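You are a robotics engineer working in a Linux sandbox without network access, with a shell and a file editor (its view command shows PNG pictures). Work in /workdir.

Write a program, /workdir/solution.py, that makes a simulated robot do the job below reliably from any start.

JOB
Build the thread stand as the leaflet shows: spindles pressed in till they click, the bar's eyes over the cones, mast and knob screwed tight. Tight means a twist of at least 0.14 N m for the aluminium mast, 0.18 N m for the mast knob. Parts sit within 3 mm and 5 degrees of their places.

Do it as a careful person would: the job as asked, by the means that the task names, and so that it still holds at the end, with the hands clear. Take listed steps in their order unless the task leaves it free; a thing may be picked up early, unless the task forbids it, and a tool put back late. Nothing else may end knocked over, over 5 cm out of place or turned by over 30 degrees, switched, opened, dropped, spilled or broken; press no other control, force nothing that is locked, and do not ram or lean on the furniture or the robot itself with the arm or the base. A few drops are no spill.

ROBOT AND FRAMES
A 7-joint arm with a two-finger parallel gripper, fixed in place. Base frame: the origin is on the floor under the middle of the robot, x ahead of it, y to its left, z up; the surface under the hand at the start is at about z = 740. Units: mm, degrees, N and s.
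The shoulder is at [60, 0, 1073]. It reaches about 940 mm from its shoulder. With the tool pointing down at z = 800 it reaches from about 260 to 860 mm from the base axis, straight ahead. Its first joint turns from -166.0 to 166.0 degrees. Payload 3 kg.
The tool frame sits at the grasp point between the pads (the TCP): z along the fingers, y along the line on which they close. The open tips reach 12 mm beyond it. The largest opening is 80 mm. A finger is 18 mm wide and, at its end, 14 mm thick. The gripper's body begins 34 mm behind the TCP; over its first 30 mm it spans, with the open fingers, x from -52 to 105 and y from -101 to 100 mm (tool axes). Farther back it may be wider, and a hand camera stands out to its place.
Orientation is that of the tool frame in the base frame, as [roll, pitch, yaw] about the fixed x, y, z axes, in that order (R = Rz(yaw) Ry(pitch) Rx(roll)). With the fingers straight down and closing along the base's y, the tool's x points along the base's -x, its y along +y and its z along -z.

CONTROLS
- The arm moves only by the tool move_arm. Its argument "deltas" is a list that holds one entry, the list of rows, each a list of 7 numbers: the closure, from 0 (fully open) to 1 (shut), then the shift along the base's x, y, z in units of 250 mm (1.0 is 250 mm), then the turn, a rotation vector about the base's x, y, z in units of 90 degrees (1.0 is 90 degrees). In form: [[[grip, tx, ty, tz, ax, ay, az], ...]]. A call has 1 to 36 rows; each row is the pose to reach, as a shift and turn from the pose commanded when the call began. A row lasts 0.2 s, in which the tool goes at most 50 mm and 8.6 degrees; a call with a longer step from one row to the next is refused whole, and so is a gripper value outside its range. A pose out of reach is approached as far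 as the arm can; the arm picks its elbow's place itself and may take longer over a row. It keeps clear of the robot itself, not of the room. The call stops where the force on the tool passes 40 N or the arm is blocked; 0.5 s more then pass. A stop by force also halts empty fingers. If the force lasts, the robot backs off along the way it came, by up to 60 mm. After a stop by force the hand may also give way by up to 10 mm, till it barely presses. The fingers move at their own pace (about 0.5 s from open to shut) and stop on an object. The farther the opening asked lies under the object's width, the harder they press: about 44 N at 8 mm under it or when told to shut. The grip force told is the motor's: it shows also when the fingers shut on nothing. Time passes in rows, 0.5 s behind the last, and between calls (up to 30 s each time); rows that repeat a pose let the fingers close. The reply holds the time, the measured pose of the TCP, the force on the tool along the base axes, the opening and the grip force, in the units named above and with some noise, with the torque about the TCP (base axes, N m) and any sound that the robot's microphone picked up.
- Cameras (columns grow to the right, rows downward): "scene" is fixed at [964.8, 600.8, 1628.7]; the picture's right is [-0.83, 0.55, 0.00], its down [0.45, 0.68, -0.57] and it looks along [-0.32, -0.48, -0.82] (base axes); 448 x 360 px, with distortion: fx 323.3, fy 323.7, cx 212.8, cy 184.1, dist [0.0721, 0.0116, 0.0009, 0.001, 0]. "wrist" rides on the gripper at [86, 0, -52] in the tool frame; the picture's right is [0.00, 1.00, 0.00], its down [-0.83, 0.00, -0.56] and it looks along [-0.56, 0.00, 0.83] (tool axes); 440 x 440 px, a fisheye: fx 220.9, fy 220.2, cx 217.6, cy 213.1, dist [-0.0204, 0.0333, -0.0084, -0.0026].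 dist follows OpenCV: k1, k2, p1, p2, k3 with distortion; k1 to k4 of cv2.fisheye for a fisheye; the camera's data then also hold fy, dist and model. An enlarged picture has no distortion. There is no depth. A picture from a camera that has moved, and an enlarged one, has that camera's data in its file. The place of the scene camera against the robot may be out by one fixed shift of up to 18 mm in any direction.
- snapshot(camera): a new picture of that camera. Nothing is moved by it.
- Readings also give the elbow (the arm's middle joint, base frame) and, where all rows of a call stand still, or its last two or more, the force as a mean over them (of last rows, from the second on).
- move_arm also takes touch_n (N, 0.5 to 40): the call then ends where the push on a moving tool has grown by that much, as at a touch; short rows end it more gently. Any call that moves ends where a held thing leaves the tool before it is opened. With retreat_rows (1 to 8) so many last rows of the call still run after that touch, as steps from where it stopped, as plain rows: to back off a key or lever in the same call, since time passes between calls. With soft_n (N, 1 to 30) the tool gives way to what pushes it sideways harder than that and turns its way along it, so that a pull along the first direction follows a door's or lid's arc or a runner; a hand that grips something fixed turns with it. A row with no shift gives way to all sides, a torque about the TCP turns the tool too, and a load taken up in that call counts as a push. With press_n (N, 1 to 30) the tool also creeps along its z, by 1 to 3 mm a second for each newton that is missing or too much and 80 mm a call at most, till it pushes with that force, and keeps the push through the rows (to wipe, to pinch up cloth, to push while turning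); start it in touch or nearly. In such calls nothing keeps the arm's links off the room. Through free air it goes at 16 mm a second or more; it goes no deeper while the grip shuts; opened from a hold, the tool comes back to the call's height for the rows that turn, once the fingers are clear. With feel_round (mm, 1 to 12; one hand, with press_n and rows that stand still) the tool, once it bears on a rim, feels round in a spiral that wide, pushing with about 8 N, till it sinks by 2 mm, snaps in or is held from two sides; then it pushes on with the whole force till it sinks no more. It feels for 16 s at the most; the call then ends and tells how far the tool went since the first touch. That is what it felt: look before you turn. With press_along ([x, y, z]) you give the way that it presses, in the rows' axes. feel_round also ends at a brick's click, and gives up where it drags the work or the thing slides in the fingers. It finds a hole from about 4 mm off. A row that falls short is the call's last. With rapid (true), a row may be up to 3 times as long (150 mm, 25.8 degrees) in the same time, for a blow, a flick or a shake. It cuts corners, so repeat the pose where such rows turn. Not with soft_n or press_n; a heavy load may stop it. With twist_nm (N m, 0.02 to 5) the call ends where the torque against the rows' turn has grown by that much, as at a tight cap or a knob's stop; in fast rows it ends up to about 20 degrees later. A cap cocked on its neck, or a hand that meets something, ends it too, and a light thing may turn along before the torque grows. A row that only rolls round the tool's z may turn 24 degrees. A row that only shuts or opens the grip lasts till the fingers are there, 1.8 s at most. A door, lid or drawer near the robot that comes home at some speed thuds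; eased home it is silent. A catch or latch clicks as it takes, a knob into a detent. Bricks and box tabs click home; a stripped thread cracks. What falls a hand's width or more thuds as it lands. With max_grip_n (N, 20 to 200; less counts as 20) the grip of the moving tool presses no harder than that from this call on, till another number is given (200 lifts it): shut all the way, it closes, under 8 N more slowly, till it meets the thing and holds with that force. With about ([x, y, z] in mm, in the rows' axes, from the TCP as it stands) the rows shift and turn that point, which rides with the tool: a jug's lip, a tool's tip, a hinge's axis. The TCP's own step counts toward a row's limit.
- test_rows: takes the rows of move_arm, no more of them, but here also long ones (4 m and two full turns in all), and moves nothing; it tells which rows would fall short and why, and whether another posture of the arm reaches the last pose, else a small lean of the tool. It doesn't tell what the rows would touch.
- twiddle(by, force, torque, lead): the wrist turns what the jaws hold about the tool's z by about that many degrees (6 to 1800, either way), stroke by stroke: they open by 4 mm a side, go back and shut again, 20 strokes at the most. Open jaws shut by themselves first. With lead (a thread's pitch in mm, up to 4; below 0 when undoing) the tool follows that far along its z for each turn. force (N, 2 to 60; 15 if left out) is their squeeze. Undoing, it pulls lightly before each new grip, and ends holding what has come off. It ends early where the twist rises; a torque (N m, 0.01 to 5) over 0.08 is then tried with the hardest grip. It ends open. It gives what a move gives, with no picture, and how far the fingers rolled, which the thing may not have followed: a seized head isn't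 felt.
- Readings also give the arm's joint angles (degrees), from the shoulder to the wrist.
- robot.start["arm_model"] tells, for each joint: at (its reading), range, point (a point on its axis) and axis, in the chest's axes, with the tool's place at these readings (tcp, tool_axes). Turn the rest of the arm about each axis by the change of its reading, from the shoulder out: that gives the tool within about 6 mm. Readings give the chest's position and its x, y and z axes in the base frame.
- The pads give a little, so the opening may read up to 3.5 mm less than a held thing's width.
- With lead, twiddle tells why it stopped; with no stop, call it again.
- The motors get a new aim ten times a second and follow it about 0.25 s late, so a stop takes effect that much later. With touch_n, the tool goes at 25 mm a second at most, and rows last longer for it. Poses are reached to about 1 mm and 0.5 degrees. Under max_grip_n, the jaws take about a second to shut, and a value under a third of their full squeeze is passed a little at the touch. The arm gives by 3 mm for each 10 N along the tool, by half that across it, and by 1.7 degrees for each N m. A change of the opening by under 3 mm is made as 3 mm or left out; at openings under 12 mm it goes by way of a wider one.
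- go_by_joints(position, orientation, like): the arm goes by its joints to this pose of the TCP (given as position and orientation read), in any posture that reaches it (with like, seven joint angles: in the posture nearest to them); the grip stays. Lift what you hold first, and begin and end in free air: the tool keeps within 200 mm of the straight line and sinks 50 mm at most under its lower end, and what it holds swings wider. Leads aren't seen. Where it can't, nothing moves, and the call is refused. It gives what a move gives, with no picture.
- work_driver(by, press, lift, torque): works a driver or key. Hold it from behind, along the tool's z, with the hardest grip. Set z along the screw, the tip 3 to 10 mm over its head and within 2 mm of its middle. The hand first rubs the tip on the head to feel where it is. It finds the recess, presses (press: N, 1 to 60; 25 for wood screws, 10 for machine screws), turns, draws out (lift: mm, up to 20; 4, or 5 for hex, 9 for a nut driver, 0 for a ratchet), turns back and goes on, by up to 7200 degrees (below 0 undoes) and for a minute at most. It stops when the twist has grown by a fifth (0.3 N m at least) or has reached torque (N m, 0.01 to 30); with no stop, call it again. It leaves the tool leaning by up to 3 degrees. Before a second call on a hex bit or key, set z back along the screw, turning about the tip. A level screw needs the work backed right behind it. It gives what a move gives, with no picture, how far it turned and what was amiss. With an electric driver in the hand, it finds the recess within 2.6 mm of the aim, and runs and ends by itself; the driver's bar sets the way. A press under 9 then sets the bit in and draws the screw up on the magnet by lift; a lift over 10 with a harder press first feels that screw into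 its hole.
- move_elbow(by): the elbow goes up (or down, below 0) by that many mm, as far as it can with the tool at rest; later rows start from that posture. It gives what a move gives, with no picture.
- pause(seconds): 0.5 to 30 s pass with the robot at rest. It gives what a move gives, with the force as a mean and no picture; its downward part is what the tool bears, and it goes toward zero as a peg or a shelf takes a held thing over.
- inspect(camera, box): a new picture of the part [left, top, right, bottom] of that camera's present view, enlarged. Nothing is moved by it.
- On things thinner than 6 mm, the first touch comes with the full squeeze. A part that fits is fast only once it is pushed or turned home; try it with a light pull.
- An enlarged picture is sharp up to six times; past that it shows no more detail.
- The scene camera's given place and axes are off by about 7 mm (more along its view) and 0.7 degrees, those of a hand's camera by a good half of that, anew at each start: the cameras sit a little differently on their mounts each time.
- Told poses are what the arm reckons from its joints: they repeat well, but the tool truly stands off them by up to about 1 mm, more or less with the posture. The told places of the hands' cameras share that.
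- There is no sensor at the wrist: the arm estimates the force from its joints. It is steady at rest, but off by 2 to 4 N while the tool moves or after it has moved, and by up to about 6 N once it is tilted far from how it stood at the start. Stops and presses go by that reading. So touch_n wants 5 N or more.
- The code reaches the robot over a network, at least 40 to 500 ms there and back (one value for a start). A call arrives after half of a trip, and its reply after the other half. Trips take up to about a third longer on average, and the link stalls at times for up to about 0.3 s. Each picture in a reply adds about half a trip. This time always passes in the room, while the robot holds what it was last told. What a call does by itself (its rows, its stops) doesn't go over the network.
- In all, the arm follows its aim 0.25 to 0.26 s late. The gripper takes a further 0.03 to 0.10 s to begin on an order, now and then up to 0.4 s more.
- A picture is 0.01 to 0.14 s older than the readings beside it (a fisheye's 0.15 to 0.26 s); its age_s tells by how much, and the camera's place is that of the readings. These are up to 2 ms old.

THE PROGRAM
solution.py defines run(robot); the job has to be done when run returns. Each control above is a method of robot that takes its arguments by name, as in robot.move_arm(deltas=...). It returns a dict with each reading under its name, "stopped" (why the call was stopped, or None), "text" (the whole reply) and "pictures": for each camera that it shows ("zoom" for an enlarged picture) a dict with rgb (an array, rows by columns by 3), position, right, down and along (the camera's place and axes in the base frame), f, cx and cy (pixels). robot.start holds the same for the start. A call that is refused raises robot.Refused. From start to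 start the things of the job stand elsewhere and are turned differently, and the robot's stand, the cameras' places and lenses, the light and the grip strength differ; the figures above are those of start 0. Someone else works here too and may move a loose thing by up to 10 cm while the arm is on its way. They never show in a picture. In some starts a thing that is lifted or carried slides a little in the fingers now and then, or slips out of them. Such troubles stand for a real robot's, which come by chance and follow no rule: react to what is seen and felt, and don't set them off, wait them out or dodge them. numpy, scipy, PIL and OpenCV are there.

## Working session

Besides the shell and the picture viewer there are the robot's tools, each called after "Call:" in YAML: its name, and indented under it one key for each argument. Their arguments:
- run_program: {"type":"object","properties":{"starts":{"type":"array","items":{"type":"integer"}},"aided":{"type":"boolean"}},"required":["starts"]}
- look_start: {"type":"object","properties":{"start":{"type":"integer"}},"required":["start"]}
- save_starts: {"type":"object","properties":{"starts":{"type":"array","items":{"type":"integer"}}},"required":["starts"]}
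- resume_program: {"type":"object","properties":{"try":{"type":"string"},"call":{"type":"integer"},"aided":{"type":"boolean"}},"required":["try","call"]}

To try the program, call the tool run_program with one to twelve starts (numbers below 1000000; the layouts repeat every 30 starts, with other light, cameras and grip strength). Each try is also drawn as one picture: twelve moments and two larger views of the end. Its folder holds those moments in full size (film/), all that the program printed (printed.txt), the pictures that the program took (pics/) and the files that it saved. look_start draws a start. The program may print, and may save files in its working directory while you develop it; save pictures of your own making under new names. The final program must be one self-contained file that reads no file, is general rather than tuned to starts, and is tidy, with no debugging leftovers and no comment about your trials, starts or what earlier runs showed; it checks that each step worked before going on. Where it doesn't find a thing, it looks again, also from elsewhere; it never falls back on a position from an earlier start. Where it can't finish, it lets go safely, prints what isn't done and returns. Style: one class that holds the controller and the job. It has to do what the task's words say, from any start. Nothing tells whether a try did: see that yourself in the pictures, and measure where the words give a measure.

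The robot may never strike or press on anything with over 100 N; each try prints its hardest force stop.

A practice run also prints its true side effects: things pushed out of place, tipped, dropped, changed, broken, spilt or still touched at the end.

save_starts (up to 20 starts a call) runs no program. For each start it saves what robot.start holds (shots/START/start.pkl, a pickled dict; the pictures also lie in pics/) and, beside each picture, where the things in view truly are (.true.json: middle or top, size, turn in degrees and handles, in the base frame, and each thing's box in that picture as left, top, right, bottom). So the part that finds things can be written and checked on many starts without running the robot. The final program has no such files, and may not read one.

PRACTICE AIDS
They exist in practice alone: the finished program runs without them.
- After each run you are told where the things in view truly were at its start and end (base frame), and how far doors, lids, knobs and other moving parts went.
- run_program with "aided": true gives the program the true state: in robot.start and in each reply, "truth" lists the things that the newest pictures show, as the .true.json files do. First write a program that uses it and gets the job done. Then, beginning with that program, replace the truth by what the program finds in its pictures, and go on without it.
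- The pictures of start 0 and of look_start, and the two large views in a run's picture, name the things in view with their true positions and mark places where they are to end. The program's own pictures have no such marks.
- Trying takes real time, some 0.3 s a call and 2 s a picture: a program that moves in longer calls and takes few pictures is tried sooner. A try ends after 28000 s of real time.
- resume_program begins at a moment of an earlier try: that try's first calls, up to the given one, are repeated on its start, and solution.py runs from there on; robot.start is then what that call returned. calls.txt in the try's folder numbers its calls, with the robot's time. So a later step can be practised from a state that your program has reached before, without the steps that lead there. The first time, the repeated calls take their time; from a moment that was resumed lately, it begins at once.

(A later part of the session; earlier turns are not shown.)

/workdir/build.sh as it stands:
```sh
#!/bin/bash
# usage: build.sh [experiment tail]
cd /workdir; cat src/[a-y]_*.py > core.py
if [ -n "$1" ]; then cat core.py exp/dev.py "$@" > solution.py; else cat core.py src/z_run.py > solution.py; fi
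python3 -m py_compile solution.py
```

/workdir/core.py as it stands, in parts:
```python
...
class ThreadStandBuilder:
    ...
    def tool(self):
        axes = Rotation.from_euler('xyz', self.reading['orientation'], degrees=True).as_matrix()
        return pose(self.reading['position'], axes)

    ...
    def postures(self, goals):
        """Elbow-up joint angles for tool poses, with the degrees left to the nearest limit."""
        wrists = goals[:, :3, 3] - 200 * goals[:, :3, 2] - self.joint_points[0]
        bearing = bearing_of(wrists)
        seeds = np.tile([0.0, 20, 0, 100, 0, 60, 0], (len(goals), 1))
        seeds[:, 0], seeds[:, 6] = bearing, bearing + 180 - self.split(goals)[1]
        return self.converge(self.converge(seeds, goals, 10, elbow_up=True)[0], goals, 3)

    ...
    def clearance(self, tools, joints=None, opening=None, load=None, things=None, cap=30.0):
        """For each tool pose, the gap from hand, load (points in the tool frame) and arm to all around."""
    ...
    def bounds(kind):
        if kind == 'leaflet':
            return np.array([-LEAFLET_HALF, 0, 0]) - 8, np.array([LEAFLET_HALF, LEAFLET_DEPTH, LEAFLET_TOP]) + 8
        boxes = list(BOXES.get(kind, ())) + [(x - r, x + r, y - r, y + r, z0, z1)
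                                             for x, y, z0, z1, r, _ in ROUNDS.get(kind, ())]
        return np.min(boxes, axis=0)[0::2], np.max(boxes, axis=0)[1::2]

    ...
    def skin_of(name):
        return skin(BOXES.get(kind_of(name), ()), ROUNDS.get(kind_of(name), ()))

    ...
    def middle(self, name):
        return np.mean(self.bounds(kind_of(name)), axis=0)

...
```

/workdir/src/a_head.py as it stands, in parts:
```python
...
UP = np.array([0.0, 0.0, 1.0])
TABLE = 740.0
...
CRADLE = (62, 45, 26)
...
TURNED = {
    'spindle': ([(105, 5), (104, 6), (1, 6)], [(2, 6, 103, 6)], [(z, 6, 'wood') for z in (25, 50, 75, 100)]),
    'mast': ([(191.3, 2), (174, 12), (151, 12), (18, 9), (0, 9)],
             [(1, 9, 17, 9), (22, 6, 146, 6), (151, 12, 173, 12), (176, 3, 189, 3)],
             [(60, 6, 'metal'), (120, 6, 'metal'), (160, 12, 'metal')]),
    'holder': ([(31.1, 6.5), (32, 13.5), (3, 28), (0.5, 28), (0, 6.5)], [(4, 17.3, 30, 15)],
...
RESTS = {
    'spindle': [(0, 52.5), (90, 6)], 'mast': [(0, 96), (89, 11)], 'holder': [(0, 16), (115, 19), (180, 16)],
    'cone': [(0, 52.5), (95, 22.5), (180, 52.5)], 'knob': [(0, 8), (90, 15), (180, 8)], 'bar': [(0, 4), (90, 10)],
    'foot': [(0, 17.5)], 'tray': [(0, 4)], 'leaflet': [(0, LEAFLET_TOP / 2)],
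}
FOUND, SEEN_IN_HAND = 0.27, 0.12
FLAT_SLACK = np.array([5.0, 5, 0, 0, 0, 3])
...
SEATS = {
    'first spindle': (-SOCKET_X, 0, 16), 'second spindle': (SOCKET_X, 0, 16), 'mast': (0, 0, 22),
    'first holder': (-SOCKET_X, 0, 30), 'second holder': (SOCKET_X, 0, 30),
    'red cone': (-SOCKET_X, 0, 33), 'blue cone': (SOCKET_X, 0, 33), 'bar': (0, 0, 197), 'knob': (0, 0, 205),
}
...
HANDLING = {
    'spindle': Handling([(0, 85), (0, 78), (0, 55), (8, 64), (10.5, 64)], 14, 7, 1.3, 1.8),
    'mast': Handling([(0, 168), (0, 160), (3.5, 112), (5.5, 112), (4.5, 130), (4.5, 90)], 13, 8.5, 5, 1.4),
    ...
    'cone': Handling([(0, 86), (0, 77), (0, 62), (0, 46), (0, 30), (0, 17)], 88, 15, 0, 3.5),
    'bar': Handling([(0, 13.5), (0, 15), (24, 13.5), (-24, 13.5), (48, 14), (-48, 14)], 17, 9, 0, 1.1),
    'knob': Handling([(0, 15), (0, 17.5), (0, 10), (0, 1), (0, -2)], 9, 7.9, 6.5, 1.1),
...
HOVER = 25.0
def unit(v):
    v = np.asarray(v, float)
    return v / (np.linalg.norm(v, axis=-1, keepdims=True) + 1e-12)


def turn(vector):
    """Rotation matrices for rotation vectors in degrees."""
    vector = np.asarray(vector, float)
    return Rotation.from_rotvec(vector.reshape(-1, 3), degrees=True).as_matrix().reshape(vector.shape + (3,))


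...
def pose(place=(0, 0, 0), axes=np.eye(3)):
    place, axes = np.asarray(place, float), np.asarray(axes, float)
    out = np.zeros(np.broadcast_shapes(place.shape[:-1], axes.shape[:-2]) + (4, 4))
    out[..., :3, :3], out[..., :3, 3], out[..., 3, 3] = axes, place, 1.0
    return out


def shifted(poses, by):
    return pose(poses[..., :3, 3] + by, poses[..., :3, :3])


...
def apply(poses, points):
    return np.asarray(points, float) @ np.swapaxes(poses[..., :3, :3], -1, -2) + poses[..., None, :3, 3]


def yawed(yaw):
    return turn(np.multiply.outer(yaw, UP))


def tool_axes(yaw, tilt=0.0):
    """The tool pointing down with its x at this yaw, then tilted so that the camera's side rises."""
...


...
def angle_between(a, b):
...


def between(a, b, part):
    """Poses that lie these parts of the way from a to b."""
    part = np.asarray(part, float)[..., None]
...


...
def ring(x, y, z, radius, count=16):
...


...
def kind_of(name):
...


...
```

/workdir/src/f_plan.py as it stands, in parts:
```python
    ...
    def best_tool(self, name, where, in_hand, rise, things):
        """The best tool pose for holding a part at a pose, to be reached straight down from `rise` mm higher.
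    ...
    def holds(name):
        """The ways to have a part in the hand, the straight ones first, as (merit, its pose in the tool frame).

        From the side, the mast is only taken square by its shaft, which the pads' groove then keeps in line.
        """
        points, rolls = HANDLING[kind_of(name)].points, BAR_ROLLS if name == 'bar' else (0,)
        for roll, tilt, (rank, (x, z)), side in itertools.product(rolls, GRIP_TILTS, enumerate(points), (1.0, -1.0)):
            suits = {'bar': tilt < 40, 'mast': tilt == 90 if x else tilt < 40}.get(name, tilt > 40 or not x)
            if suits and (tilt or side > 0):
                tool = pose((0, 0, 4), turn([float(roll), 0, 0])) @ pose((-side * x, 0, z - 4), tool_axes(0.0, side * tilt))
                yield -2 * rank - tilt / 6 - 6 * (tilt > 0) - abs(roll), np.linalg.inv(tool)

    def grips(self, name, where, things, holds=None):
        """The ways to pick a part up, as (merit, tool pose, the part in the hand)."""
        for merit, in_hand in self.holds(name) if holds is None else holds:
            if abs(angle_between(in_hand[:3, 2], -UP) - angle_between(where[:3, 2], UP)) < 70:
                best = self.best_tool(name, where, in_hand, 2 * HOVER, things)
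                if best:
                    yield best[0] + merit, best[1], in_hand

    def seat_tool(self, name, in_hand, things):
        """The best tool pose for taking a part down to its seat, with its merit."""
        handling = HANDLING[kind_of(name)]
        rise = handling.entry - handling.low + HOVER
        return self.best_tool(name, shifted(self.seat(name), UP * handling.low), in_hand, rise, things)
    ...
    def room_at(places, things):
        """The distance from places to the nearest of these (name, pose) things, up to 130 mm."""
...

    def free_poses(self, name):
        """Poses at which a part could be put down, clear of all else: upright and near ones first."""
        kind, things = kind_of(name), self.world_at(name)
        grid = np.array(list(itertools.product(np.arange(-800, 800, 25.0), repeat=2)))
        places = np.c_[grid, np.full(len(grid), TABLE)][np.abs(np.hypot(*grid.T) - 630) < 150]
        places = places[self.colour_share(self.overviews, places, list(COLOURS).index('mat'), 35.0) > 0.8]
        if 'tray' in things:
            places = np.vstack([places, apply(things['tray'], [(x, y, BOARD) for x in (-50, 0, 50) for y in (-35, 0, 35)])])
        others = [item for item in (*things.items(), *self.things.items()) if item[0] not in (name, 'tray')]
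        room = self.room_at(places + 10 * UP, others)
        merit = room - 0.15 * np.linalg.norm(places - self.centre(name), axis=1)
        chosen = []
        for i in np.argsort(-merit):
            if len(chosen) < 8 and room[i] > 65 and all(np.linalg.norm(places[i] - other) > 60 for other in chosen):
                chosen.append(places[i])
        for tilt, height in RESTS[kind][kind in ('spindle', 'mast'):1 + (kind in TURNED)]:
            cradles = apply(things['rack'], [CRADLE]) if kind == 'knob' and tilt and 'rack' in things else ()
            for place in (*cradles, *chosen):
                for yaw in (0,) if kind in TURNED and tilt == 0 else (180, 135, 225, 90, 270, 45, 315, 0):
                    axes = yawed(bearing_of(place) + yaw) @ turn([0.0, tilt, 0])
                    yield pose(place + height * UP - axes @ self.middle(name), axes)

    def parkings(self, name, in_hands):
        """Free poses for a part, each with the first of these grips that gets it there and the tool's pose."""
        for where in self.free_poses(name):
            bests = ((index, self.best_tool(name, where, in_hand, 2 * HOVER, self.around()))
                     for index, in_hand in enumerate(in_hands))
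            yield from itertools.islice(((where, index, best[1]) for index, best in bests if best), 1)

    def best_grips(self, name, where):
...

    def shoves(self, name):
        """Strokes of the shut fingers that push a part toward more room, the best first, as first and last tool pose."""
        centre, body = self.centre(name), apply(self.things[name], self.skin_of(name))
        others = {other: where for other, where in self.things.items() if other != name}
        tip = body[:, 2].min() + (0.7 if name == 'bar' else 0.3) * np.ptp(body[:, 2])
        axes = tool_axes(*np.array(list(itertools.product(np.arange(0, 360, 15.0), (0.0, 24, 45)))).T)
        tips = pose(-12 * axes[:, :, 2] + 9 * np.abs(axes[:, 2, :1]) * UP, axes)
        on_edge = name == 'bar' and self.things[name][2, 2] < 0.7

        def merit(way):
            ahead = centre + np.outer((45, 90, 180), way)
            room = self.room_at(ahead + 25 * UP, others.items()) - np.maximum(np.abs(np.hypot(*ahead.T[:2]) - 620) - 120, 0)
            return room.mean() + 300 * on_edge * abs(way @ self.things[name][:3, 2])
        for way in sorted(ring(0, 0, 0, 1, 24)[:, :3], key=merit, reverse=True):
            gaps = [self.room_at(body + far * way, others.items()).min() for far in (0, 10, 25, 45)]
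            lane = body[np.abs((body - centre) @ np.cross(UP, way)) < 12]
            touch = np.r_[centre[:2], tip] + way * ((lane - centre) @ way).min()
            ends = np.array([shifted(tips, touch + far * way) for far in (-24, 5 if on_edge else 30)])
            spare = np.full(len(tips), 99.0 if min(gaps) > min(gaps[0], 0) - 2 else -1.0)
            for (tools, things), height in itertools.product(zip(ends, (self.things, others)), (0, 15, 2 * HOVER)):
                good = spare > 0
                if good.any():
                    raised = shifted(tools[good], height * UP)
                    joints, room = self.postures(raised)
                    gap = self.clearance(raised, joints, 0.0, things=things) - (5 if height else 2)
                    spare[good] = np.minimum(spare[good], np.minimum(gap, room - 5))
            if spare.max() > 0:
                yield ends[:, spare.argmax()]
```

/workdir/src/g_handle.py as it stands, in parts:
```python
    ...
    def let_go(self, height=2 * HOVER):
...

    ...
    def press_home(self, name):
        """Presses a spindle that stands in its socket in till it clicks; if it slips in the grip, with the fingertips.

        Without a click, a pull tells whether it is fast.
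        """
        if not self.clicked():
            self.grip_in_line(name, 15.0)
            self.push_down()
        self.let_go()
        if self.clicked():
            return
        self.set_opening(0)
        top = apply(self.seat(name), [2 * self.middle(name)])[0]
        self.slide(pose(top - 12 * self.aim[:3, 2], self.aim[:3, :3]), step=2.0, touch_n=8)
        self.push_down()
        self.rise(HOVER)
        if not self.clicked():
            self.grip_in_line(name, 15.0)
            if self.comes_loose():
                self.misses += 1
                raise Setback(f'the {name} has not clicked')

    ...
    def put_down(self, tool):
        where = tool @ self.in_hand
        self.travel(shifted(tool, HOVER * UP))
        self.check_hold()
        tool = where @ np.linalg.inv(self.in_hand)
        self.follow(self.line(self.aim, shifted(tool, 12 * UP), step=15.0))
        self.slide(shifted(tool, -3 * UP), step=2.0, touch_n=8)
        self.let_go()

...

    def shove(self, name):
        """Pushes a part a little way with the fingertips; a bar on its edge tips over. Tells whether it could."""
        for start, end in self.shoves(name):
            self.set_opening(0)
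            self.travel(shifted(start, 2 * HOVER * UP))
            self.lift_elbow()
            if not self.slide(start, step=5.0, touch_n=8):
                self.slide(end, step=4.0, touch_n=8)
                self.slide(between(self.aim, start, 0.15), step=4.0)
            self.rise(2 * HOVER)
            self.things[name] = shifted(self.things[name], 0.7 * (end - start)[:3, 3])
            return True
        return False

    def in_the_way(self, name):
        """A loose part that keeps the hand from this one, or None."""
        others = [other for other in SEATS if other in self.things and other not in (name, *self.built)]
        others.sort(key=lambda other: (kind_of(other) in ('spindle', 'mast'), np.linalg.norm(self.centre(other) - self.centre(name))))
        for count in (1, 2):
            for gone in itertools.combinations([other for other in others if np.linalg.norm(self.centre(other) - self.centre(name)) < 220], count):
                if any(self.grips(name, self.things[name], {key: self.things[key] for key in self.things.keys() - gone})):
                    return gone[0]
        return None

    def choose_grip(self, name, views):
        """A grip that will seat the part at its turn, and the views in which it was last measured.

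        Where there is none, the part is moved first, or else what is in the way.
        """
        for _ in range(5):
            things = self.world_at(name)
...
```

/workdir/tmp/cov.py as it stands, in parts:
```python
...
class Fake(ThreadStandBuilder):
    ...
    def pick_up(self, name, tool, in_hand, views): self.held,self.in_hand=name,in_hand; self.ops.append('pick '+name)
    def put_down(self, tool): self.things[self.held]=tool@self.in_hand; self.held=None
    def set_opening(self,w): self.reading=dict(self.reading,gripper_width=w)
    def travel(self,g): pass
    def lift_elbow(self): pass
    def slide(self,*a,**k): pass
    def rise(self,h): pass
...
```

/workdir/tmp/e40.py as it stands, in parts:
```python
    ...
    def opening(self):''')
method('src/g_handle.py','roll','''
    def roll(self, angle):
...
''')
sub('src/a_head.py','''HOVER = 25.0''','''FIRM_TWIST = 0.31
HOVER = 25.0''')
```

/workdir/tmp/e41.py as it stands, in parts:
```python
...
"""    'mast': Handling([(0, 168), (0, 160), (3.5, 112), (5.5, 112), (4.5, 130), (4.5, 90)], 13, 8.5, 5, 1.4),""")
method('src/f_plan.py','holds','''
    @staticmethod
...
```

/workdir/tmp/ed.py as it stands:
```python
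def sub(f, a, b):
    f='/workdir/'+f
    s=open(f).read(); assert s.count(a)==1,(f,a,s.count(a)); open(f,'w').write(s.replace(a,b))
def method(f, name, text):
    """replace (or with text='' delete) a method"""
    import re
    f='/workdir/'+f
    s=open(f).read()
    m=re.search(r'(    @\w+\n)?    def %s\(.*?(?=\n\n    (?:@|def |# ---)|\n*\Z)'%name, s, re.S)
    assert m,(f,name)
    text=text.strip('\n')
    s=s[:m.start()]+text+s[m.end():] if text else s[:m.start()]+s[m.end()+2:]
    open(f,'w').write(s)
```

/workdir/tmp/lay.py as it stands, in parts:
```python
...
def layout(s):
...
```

View /workdir/tmp/a.png

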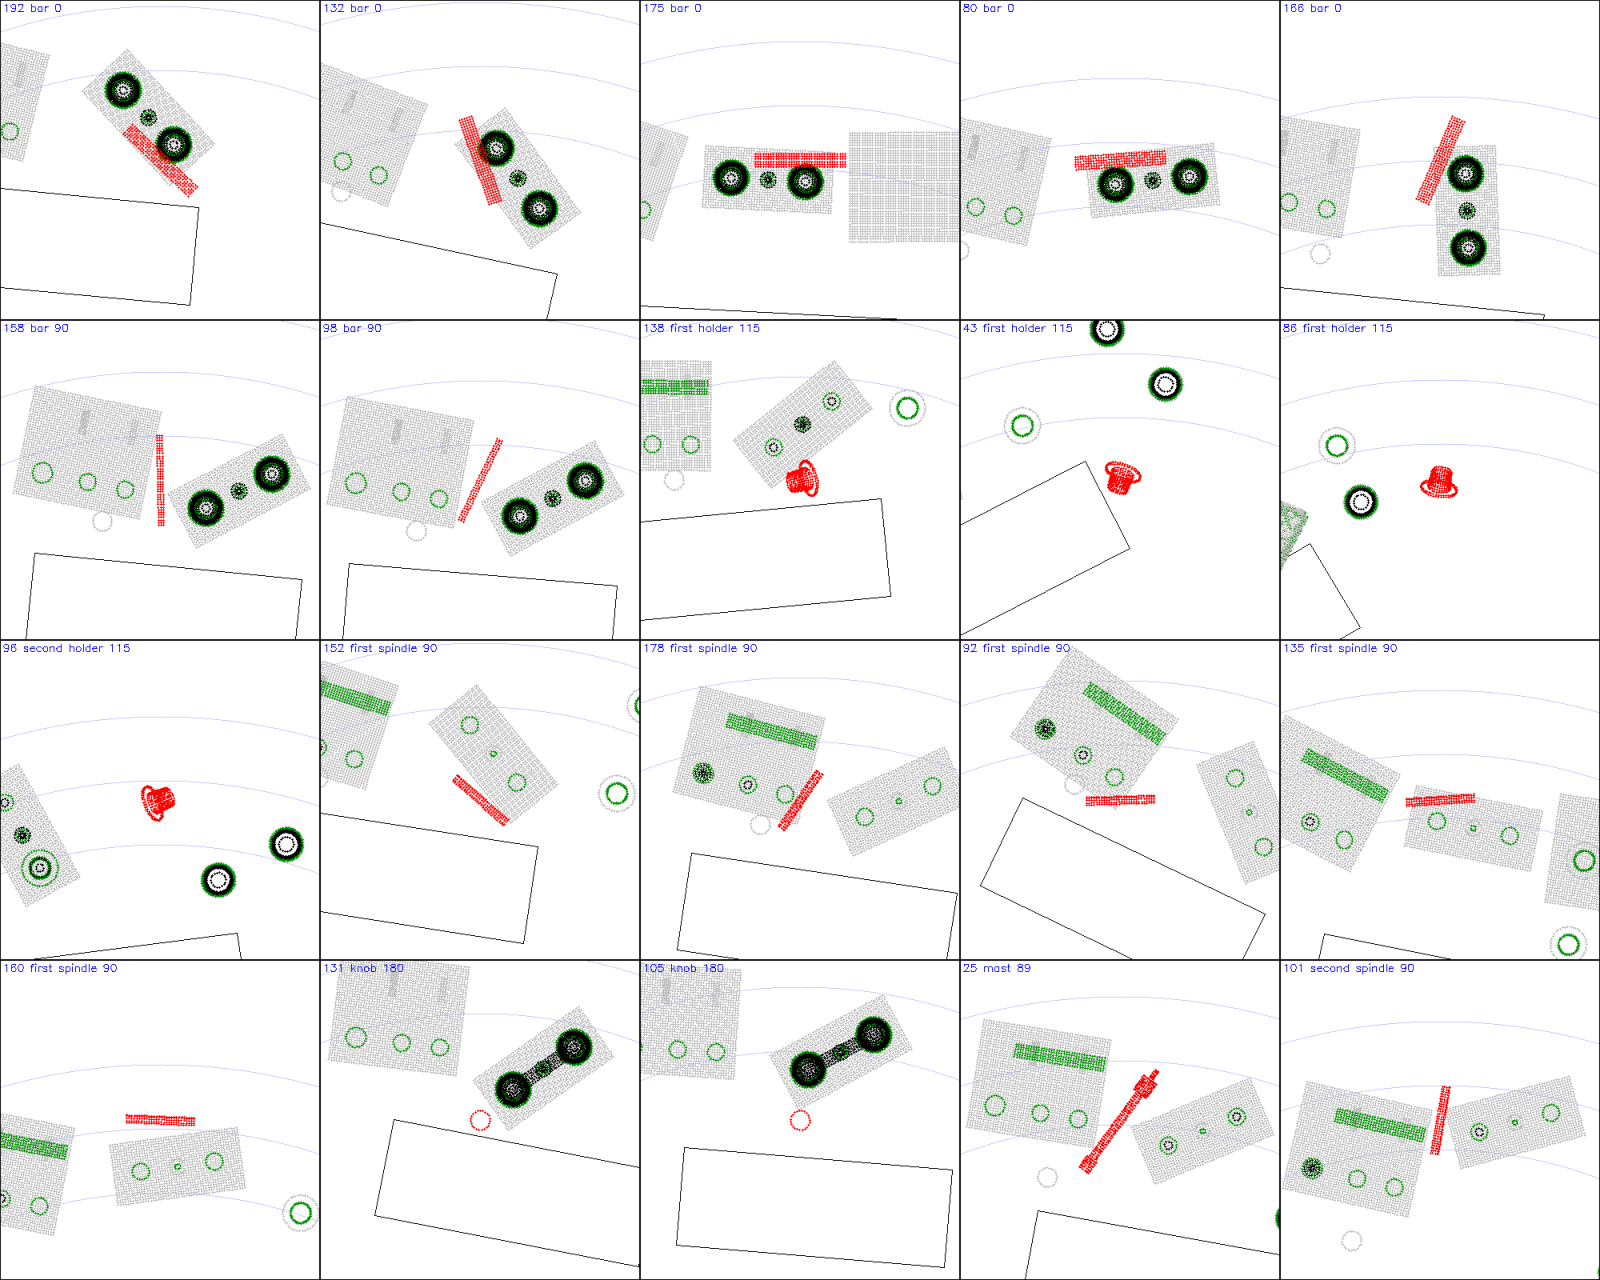

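```bash
cd /workdir && rm -rf src_bak && cp -r src src_bak && cd tmp && python3 - <<'EOF'
from ed import *
sub('src/a_head.py',"[(0, 85), (0, 78), (0, 55), (8, 64), (10.5, 64)]","[(0, 85), (0, 78), (0, 55), (8, 64), (10.5, 64), (10.5, 80), (10.5, 96)]")
sub('src/a_head.py',"(48, 14), (-48, 14)], 17","(48, 14), (-48, 14), (68, 15.5), (-68, 15.5)], 17")
sub('src/a_head.py',"FOUND, SEEN_IN_HAND =","# Let go at this lean, the squat parts rock back upright.\nRIGHTING = {'holder': [(40, 30.5)], 'knob': [(40, 16)]}\nFOUND, SEEN_IN_HAND =")
sub('src/f_plan.py',"{'bar': tilt < 40, 'mast'","{'bar': tilt < (70 if abs(x) > 40 else 40), 'mast'")
method('src/f_plan.py','grips','''
    def grips(self, name, where, things, holds=None):
        """The ways to pick a part up, as (merit, tool pose, the part in the hand). A spindle's ends are alike."""
        ways = [where]
        if kind_of(name) == 'spindle' and abs(where[2, 2]) < 0.7:
            ways.append(where @ pose(2 * self.middle(name), turn([180.0, 0, 0])))
        for (merit, in_hand), way in itertools.product(self.holds(name) if holds is None else holds, ways):
            if abs(angle_between(in_hand[:3, 2], -UP) - angle_between(way[:3, 2], UP)) < 70:
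                best = self.best_tool(name, way, in_hand, 2 * HOVER, things)
                if best:
                    yield best[0] + merit, best[1], in_hand
''')
sub('src/f_plan.py',"""        for tilt, height in RESTS[kind][kind in ('spindle', 'mast'):1 + (kind in TURNED)]:
            cradles = apply(things['rack'], [CRADLE]) if kind == 'knob' and tilt and 'rack' in things else ()
""","""        rests = RESTS[kind][kind in ('spindle', 'mast'):1 + (kind in TURNED)] + RIGHTING.get(kind, [])
        for tilt, height in sorted(rests):
            cradles = apply(things['rack'], [CRADLE]) if kind == 'knob' and tilt == 90 and 'rack' in things else ()
""")
sub('src/f_plan.py',"""    def parkings(self, name, in_hands):
        \"\"\"Free poses for a part, each with the first of these grips that gets it there and the tool's pose.\"\"\"
""","""    def settled(self, name, where):
        \"\"\"The pose that a part comes to when it is let go on a level surface.\"\"\"
        if kind_of(name) not in RIGHTING or not 20 < angle_between(where[:3, 2], UP) < 50:
            return where
        radius, ahead = self.bounds(kind_of(name))[1][0], unit(where[:3, 2] * (1, 1, 0))
        rim = where[:3, 3] + radius * unit(np.cross(np.cross(UP, ahead), where[:3, 2]) * -1)
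        return pose(rim - radius * ahead)

    def parkings(self, name, in_hands):
        \"\"\"Where a part may come to rest, each with the first of these grips that gets it there and the tool's pose.\"\"\"
""")
sub('src/f_plan.py',"""            yield from itertools.islice(((where, index, best[1]) for index, best in bests if best), 1)
""","""            yield from itertools.islice(((self.settled(name, where), index, best[1]) for index, best in bests if best), 1)
""")
sub('src/g_handle.py',"""        where = tool @ self.in_hand
        self.travel(shifted(tool, HOVER * UP))""","""        name, where = self.held, tool @ self.in_hand
        self.travel(shifted(tool, HOVER * UP))""")
sub('src/g_handle.py',"""step=2.0, touch_n=8)
        self.let_go()
""","""step=2.0, touch_n=8)
        self.let_go()
        self.things[name] = self.settled(name, self.things[name])
""")
method('src/g_handle.py','in_the_way','''
    def in_the_way(self, name):
        """A loose part that keeps the hand from this one, or None."""
        def apart(other):
            return np.linalg.norm(self.centre(other) - self.centre(name))

        def grips_without(gone):
            return len(list(self.grips(name, self.things[name], {key: self.things[key] for key in self.things.keys() - gone})))
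        others = [other for other in SEATS if other in self.things and other not in (name, *self.built) and apart(other) < 220]
        others.sort(key=lambda other: (kind_of(other) in ('spindle', 'mast'), apart(other)))
        now = grips_without(())
        for gone in itertools.chain(itertools.combinations(others, 1), itertools.combinations(others, 2)):
            if grips_without(gone) > now:
                return gone[0]
        return None
''')
method('src/f_plan.py','shoves','''
    def shoves(self, name):
        """Strokes of the shut fingers that push a part toward more room, the best first.

        Each is the first and the last tool pose, and where the part is expected after it.
        """
        centre, body = self.centre(name), apply(self.things[name], self.skin_of(name))
        others = {other: where for other, where in self.things.items() if other != name}
        tip = body[:, 2].min() + (0.7 if name == 'bar' else 0.3) * np.ptp(body[:, 2])
        axes = tool_axes(*np.array(list(itertools.product(np.arange(0, 360, 15.0), (0.0, 24, -24, 45, 60)))).T)
        tips = pose(-12 * axes[:, :, 2] + 9 * np.abs(axes[:, 2, :1]) * UP, axes)
        on_edge = name == 'bar' and self.things[name][2, 2] < 0.7

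        def merit(way):
            ahead = centre + np.outer((45, 90, 180), way)
            room = self.room_at(ahead + 25 * UP, others.items()) - np.maximum(np.abs(np.hypot(*ahead.T[:2]) - 620) - 120, 0)
            return room.mean() + 300 * on_edge * abs(way @ self.things[name][:3, 2])
        for push, way in itertools.product((15, 40) if on_edge else (40, 80), sorted(ring(0, 0, 0, 1, 24)[:, :3], key=merit)[::-1]):
            gaps = [self.room_at(body + far * way, others.items()).min() for far in range(0, push + 10, 10)]
            lane = body[np.abs((body - centre) @ np.cross(UP, way)) < 12]
            touch = np.r_[centre[:2], tip] + way * ((lane - centre) @ way).min()
            stations = [shifted(tips, touch + far * way) for far in (-24, push / 2 - 10, push - 10)]
            spare = np.full(len(tips), 99.0 if min(gaps) > min(gaps[0], 0) - 2 else -1.0)
            for (tools, things), height in itertools.product(zip(stations, (self.things, others, others)), (0, 15, 2 * HOVER)):
                good = spare > 0
                if good.any():
                    raised = shifted(tools[good], height * UP)
                    joints, room = self.postures(raised)
                    gap = self.clearance(raised, joints, 0.0, things=things) - (5 if height else 2)
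                    spare[good] = np.minimum(spare[good], np.minimum(gap, room - 5))
            if spare.max() > 0:
                yield stations[0][spare.argmax()], stations[-1][spare.argmax()], shifted(self.things[name], push * way)
''')
method('src/g_handle.py','shove','''
    def shove(self, name):
        """Pushes a part with the fingertips, if possible to where it can be gripped; a bar on its edge tips over.

        Tells whether it could push.
        """
        strokes = list(self.shoves(name))
        if not strokes:
            return False
        start, end, where = next((each for each in strokes if any(self.grips(name, each[2], self.things))), strokes[0])
        self.set_opening(0)
        self.travel(shifted(start, 2 * HOVER * UP))
        self.lift_elbow()
        if not self.slide(start, step=5.0, touch_n=8):
            self.slide(end, step=4.0, touch_n=8)
            self.slide(between(self.aim, start, 0.15), step=4.0)
            self.things[name] = where
        self.rise(2 * HOVER)
        return True
''')
sub('tmp/cov.py',"self.things[self.held]=tool@self.in_hand;","self.things[self.held]=self.settled(self.held,tool@self.in_hand);")
EOF
cd /workdir; ./build.sh; cd tmp; python3 - <<'EOF'
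from lay import *
b=layout(0)
ax=yawed(30.)@turn([0,40.,0]); w=pose(np.array([500,0,TABLE+30.5])-ax@b.middle('holder'),ax)
P=apply(w,b.skin_of('holder')); print(P[P[:,2].argmin()], w[:3,3], b.settled('first holder',w)[:3,3])
EOF
```

```text
[509.67   5.58 740.25] [491.09  -5.14 758.24] [448.27 -29.87 776.24]
```

```bash
cd /workdir; ls; wc -l src/*; cat build.sh; grep -n "def settled" -A25 src/f_plan.py
```

```text
__pycache__
base.py
build.sh
core.py
exp
mont.py
pics
runs
shots
solution.py
src
src_bak
src_bak_0240
start0
tmp
   293 src/a_head.py
   339 src/b_motion.py
    89 src/c_camera.py
   334 src/d_match.py
   188 src/e_find.py
   175 src/f_plan.py
   355 src/g_handle.py
   112 src/h_job.py
     4 src/z_run.py
  1889 total
#!/bin/bash
# usage: build.sh [experiment tail]
cd /workdir; cat src/[a-y]_*.py > core.py
if [ -n "$1" ]; then cat core.py exp/dev.py "$@" > solution.py; else cat core.py src/z_run.py > solution.py; fi
python3 -m py_compile solution.py
106:    def settled(self, name, where):
107-        """The pose that a part comes to when it is let go on a level surface."""
108-        if kind_of(name) not in RIGHTING or not 20 < angle_between(where[:3, 2], UP) < 50:
109-            return where
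110-        radius, ahead = self.bounds(kind_of(name))[1][0], unit(where[:3, 2] * (1, 1, 0))
111-        rim = where[:3, 3] + radius * unit(np.cross(np.cross(UP, ahead), where[:3, 2]) * -1)
112-        return pose(rim - radius * ahead)
113-
114-    def parkings(self, name, in_hands):
115-        """Where a part may come to rest, each with the first of these grips that gets it there and the tool's pose."""
116-        for where in self.free_poses(name):
117-            bests = ((index, self.best_tool(name, where, in_hand, 2 * HOVER, self.around()))
118-                     for index, in_hand in enumerate(in_hands))
119-            yield from itertools.islice(((self.settled(name, where), index, best[1]) for index, best in bests if best), 1)
120-
121-    def best_grips(self, name, where):
122-        """The best way to pick a part up for each of its tilts in the hand."""
123-        grips = sorted(self.grips(name, where, self.things), key=lambda grip: -grip[0])
124-        tilts = [tuple(np.round(in_hand[:3, 2], 2)) for _, _, in_hand in grips]
125-        return [grip for index, grip in enumerate(grips) if tilts[:index].count(tilts[index]) < 2]
126-
127-    def parking(self, name, in_hands):
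128-        """Where to put a part so that it can be seated from there, or else after one more move.
129-
130-        Gives the index of the grip and the tool's pose, or None.
131-        """
```

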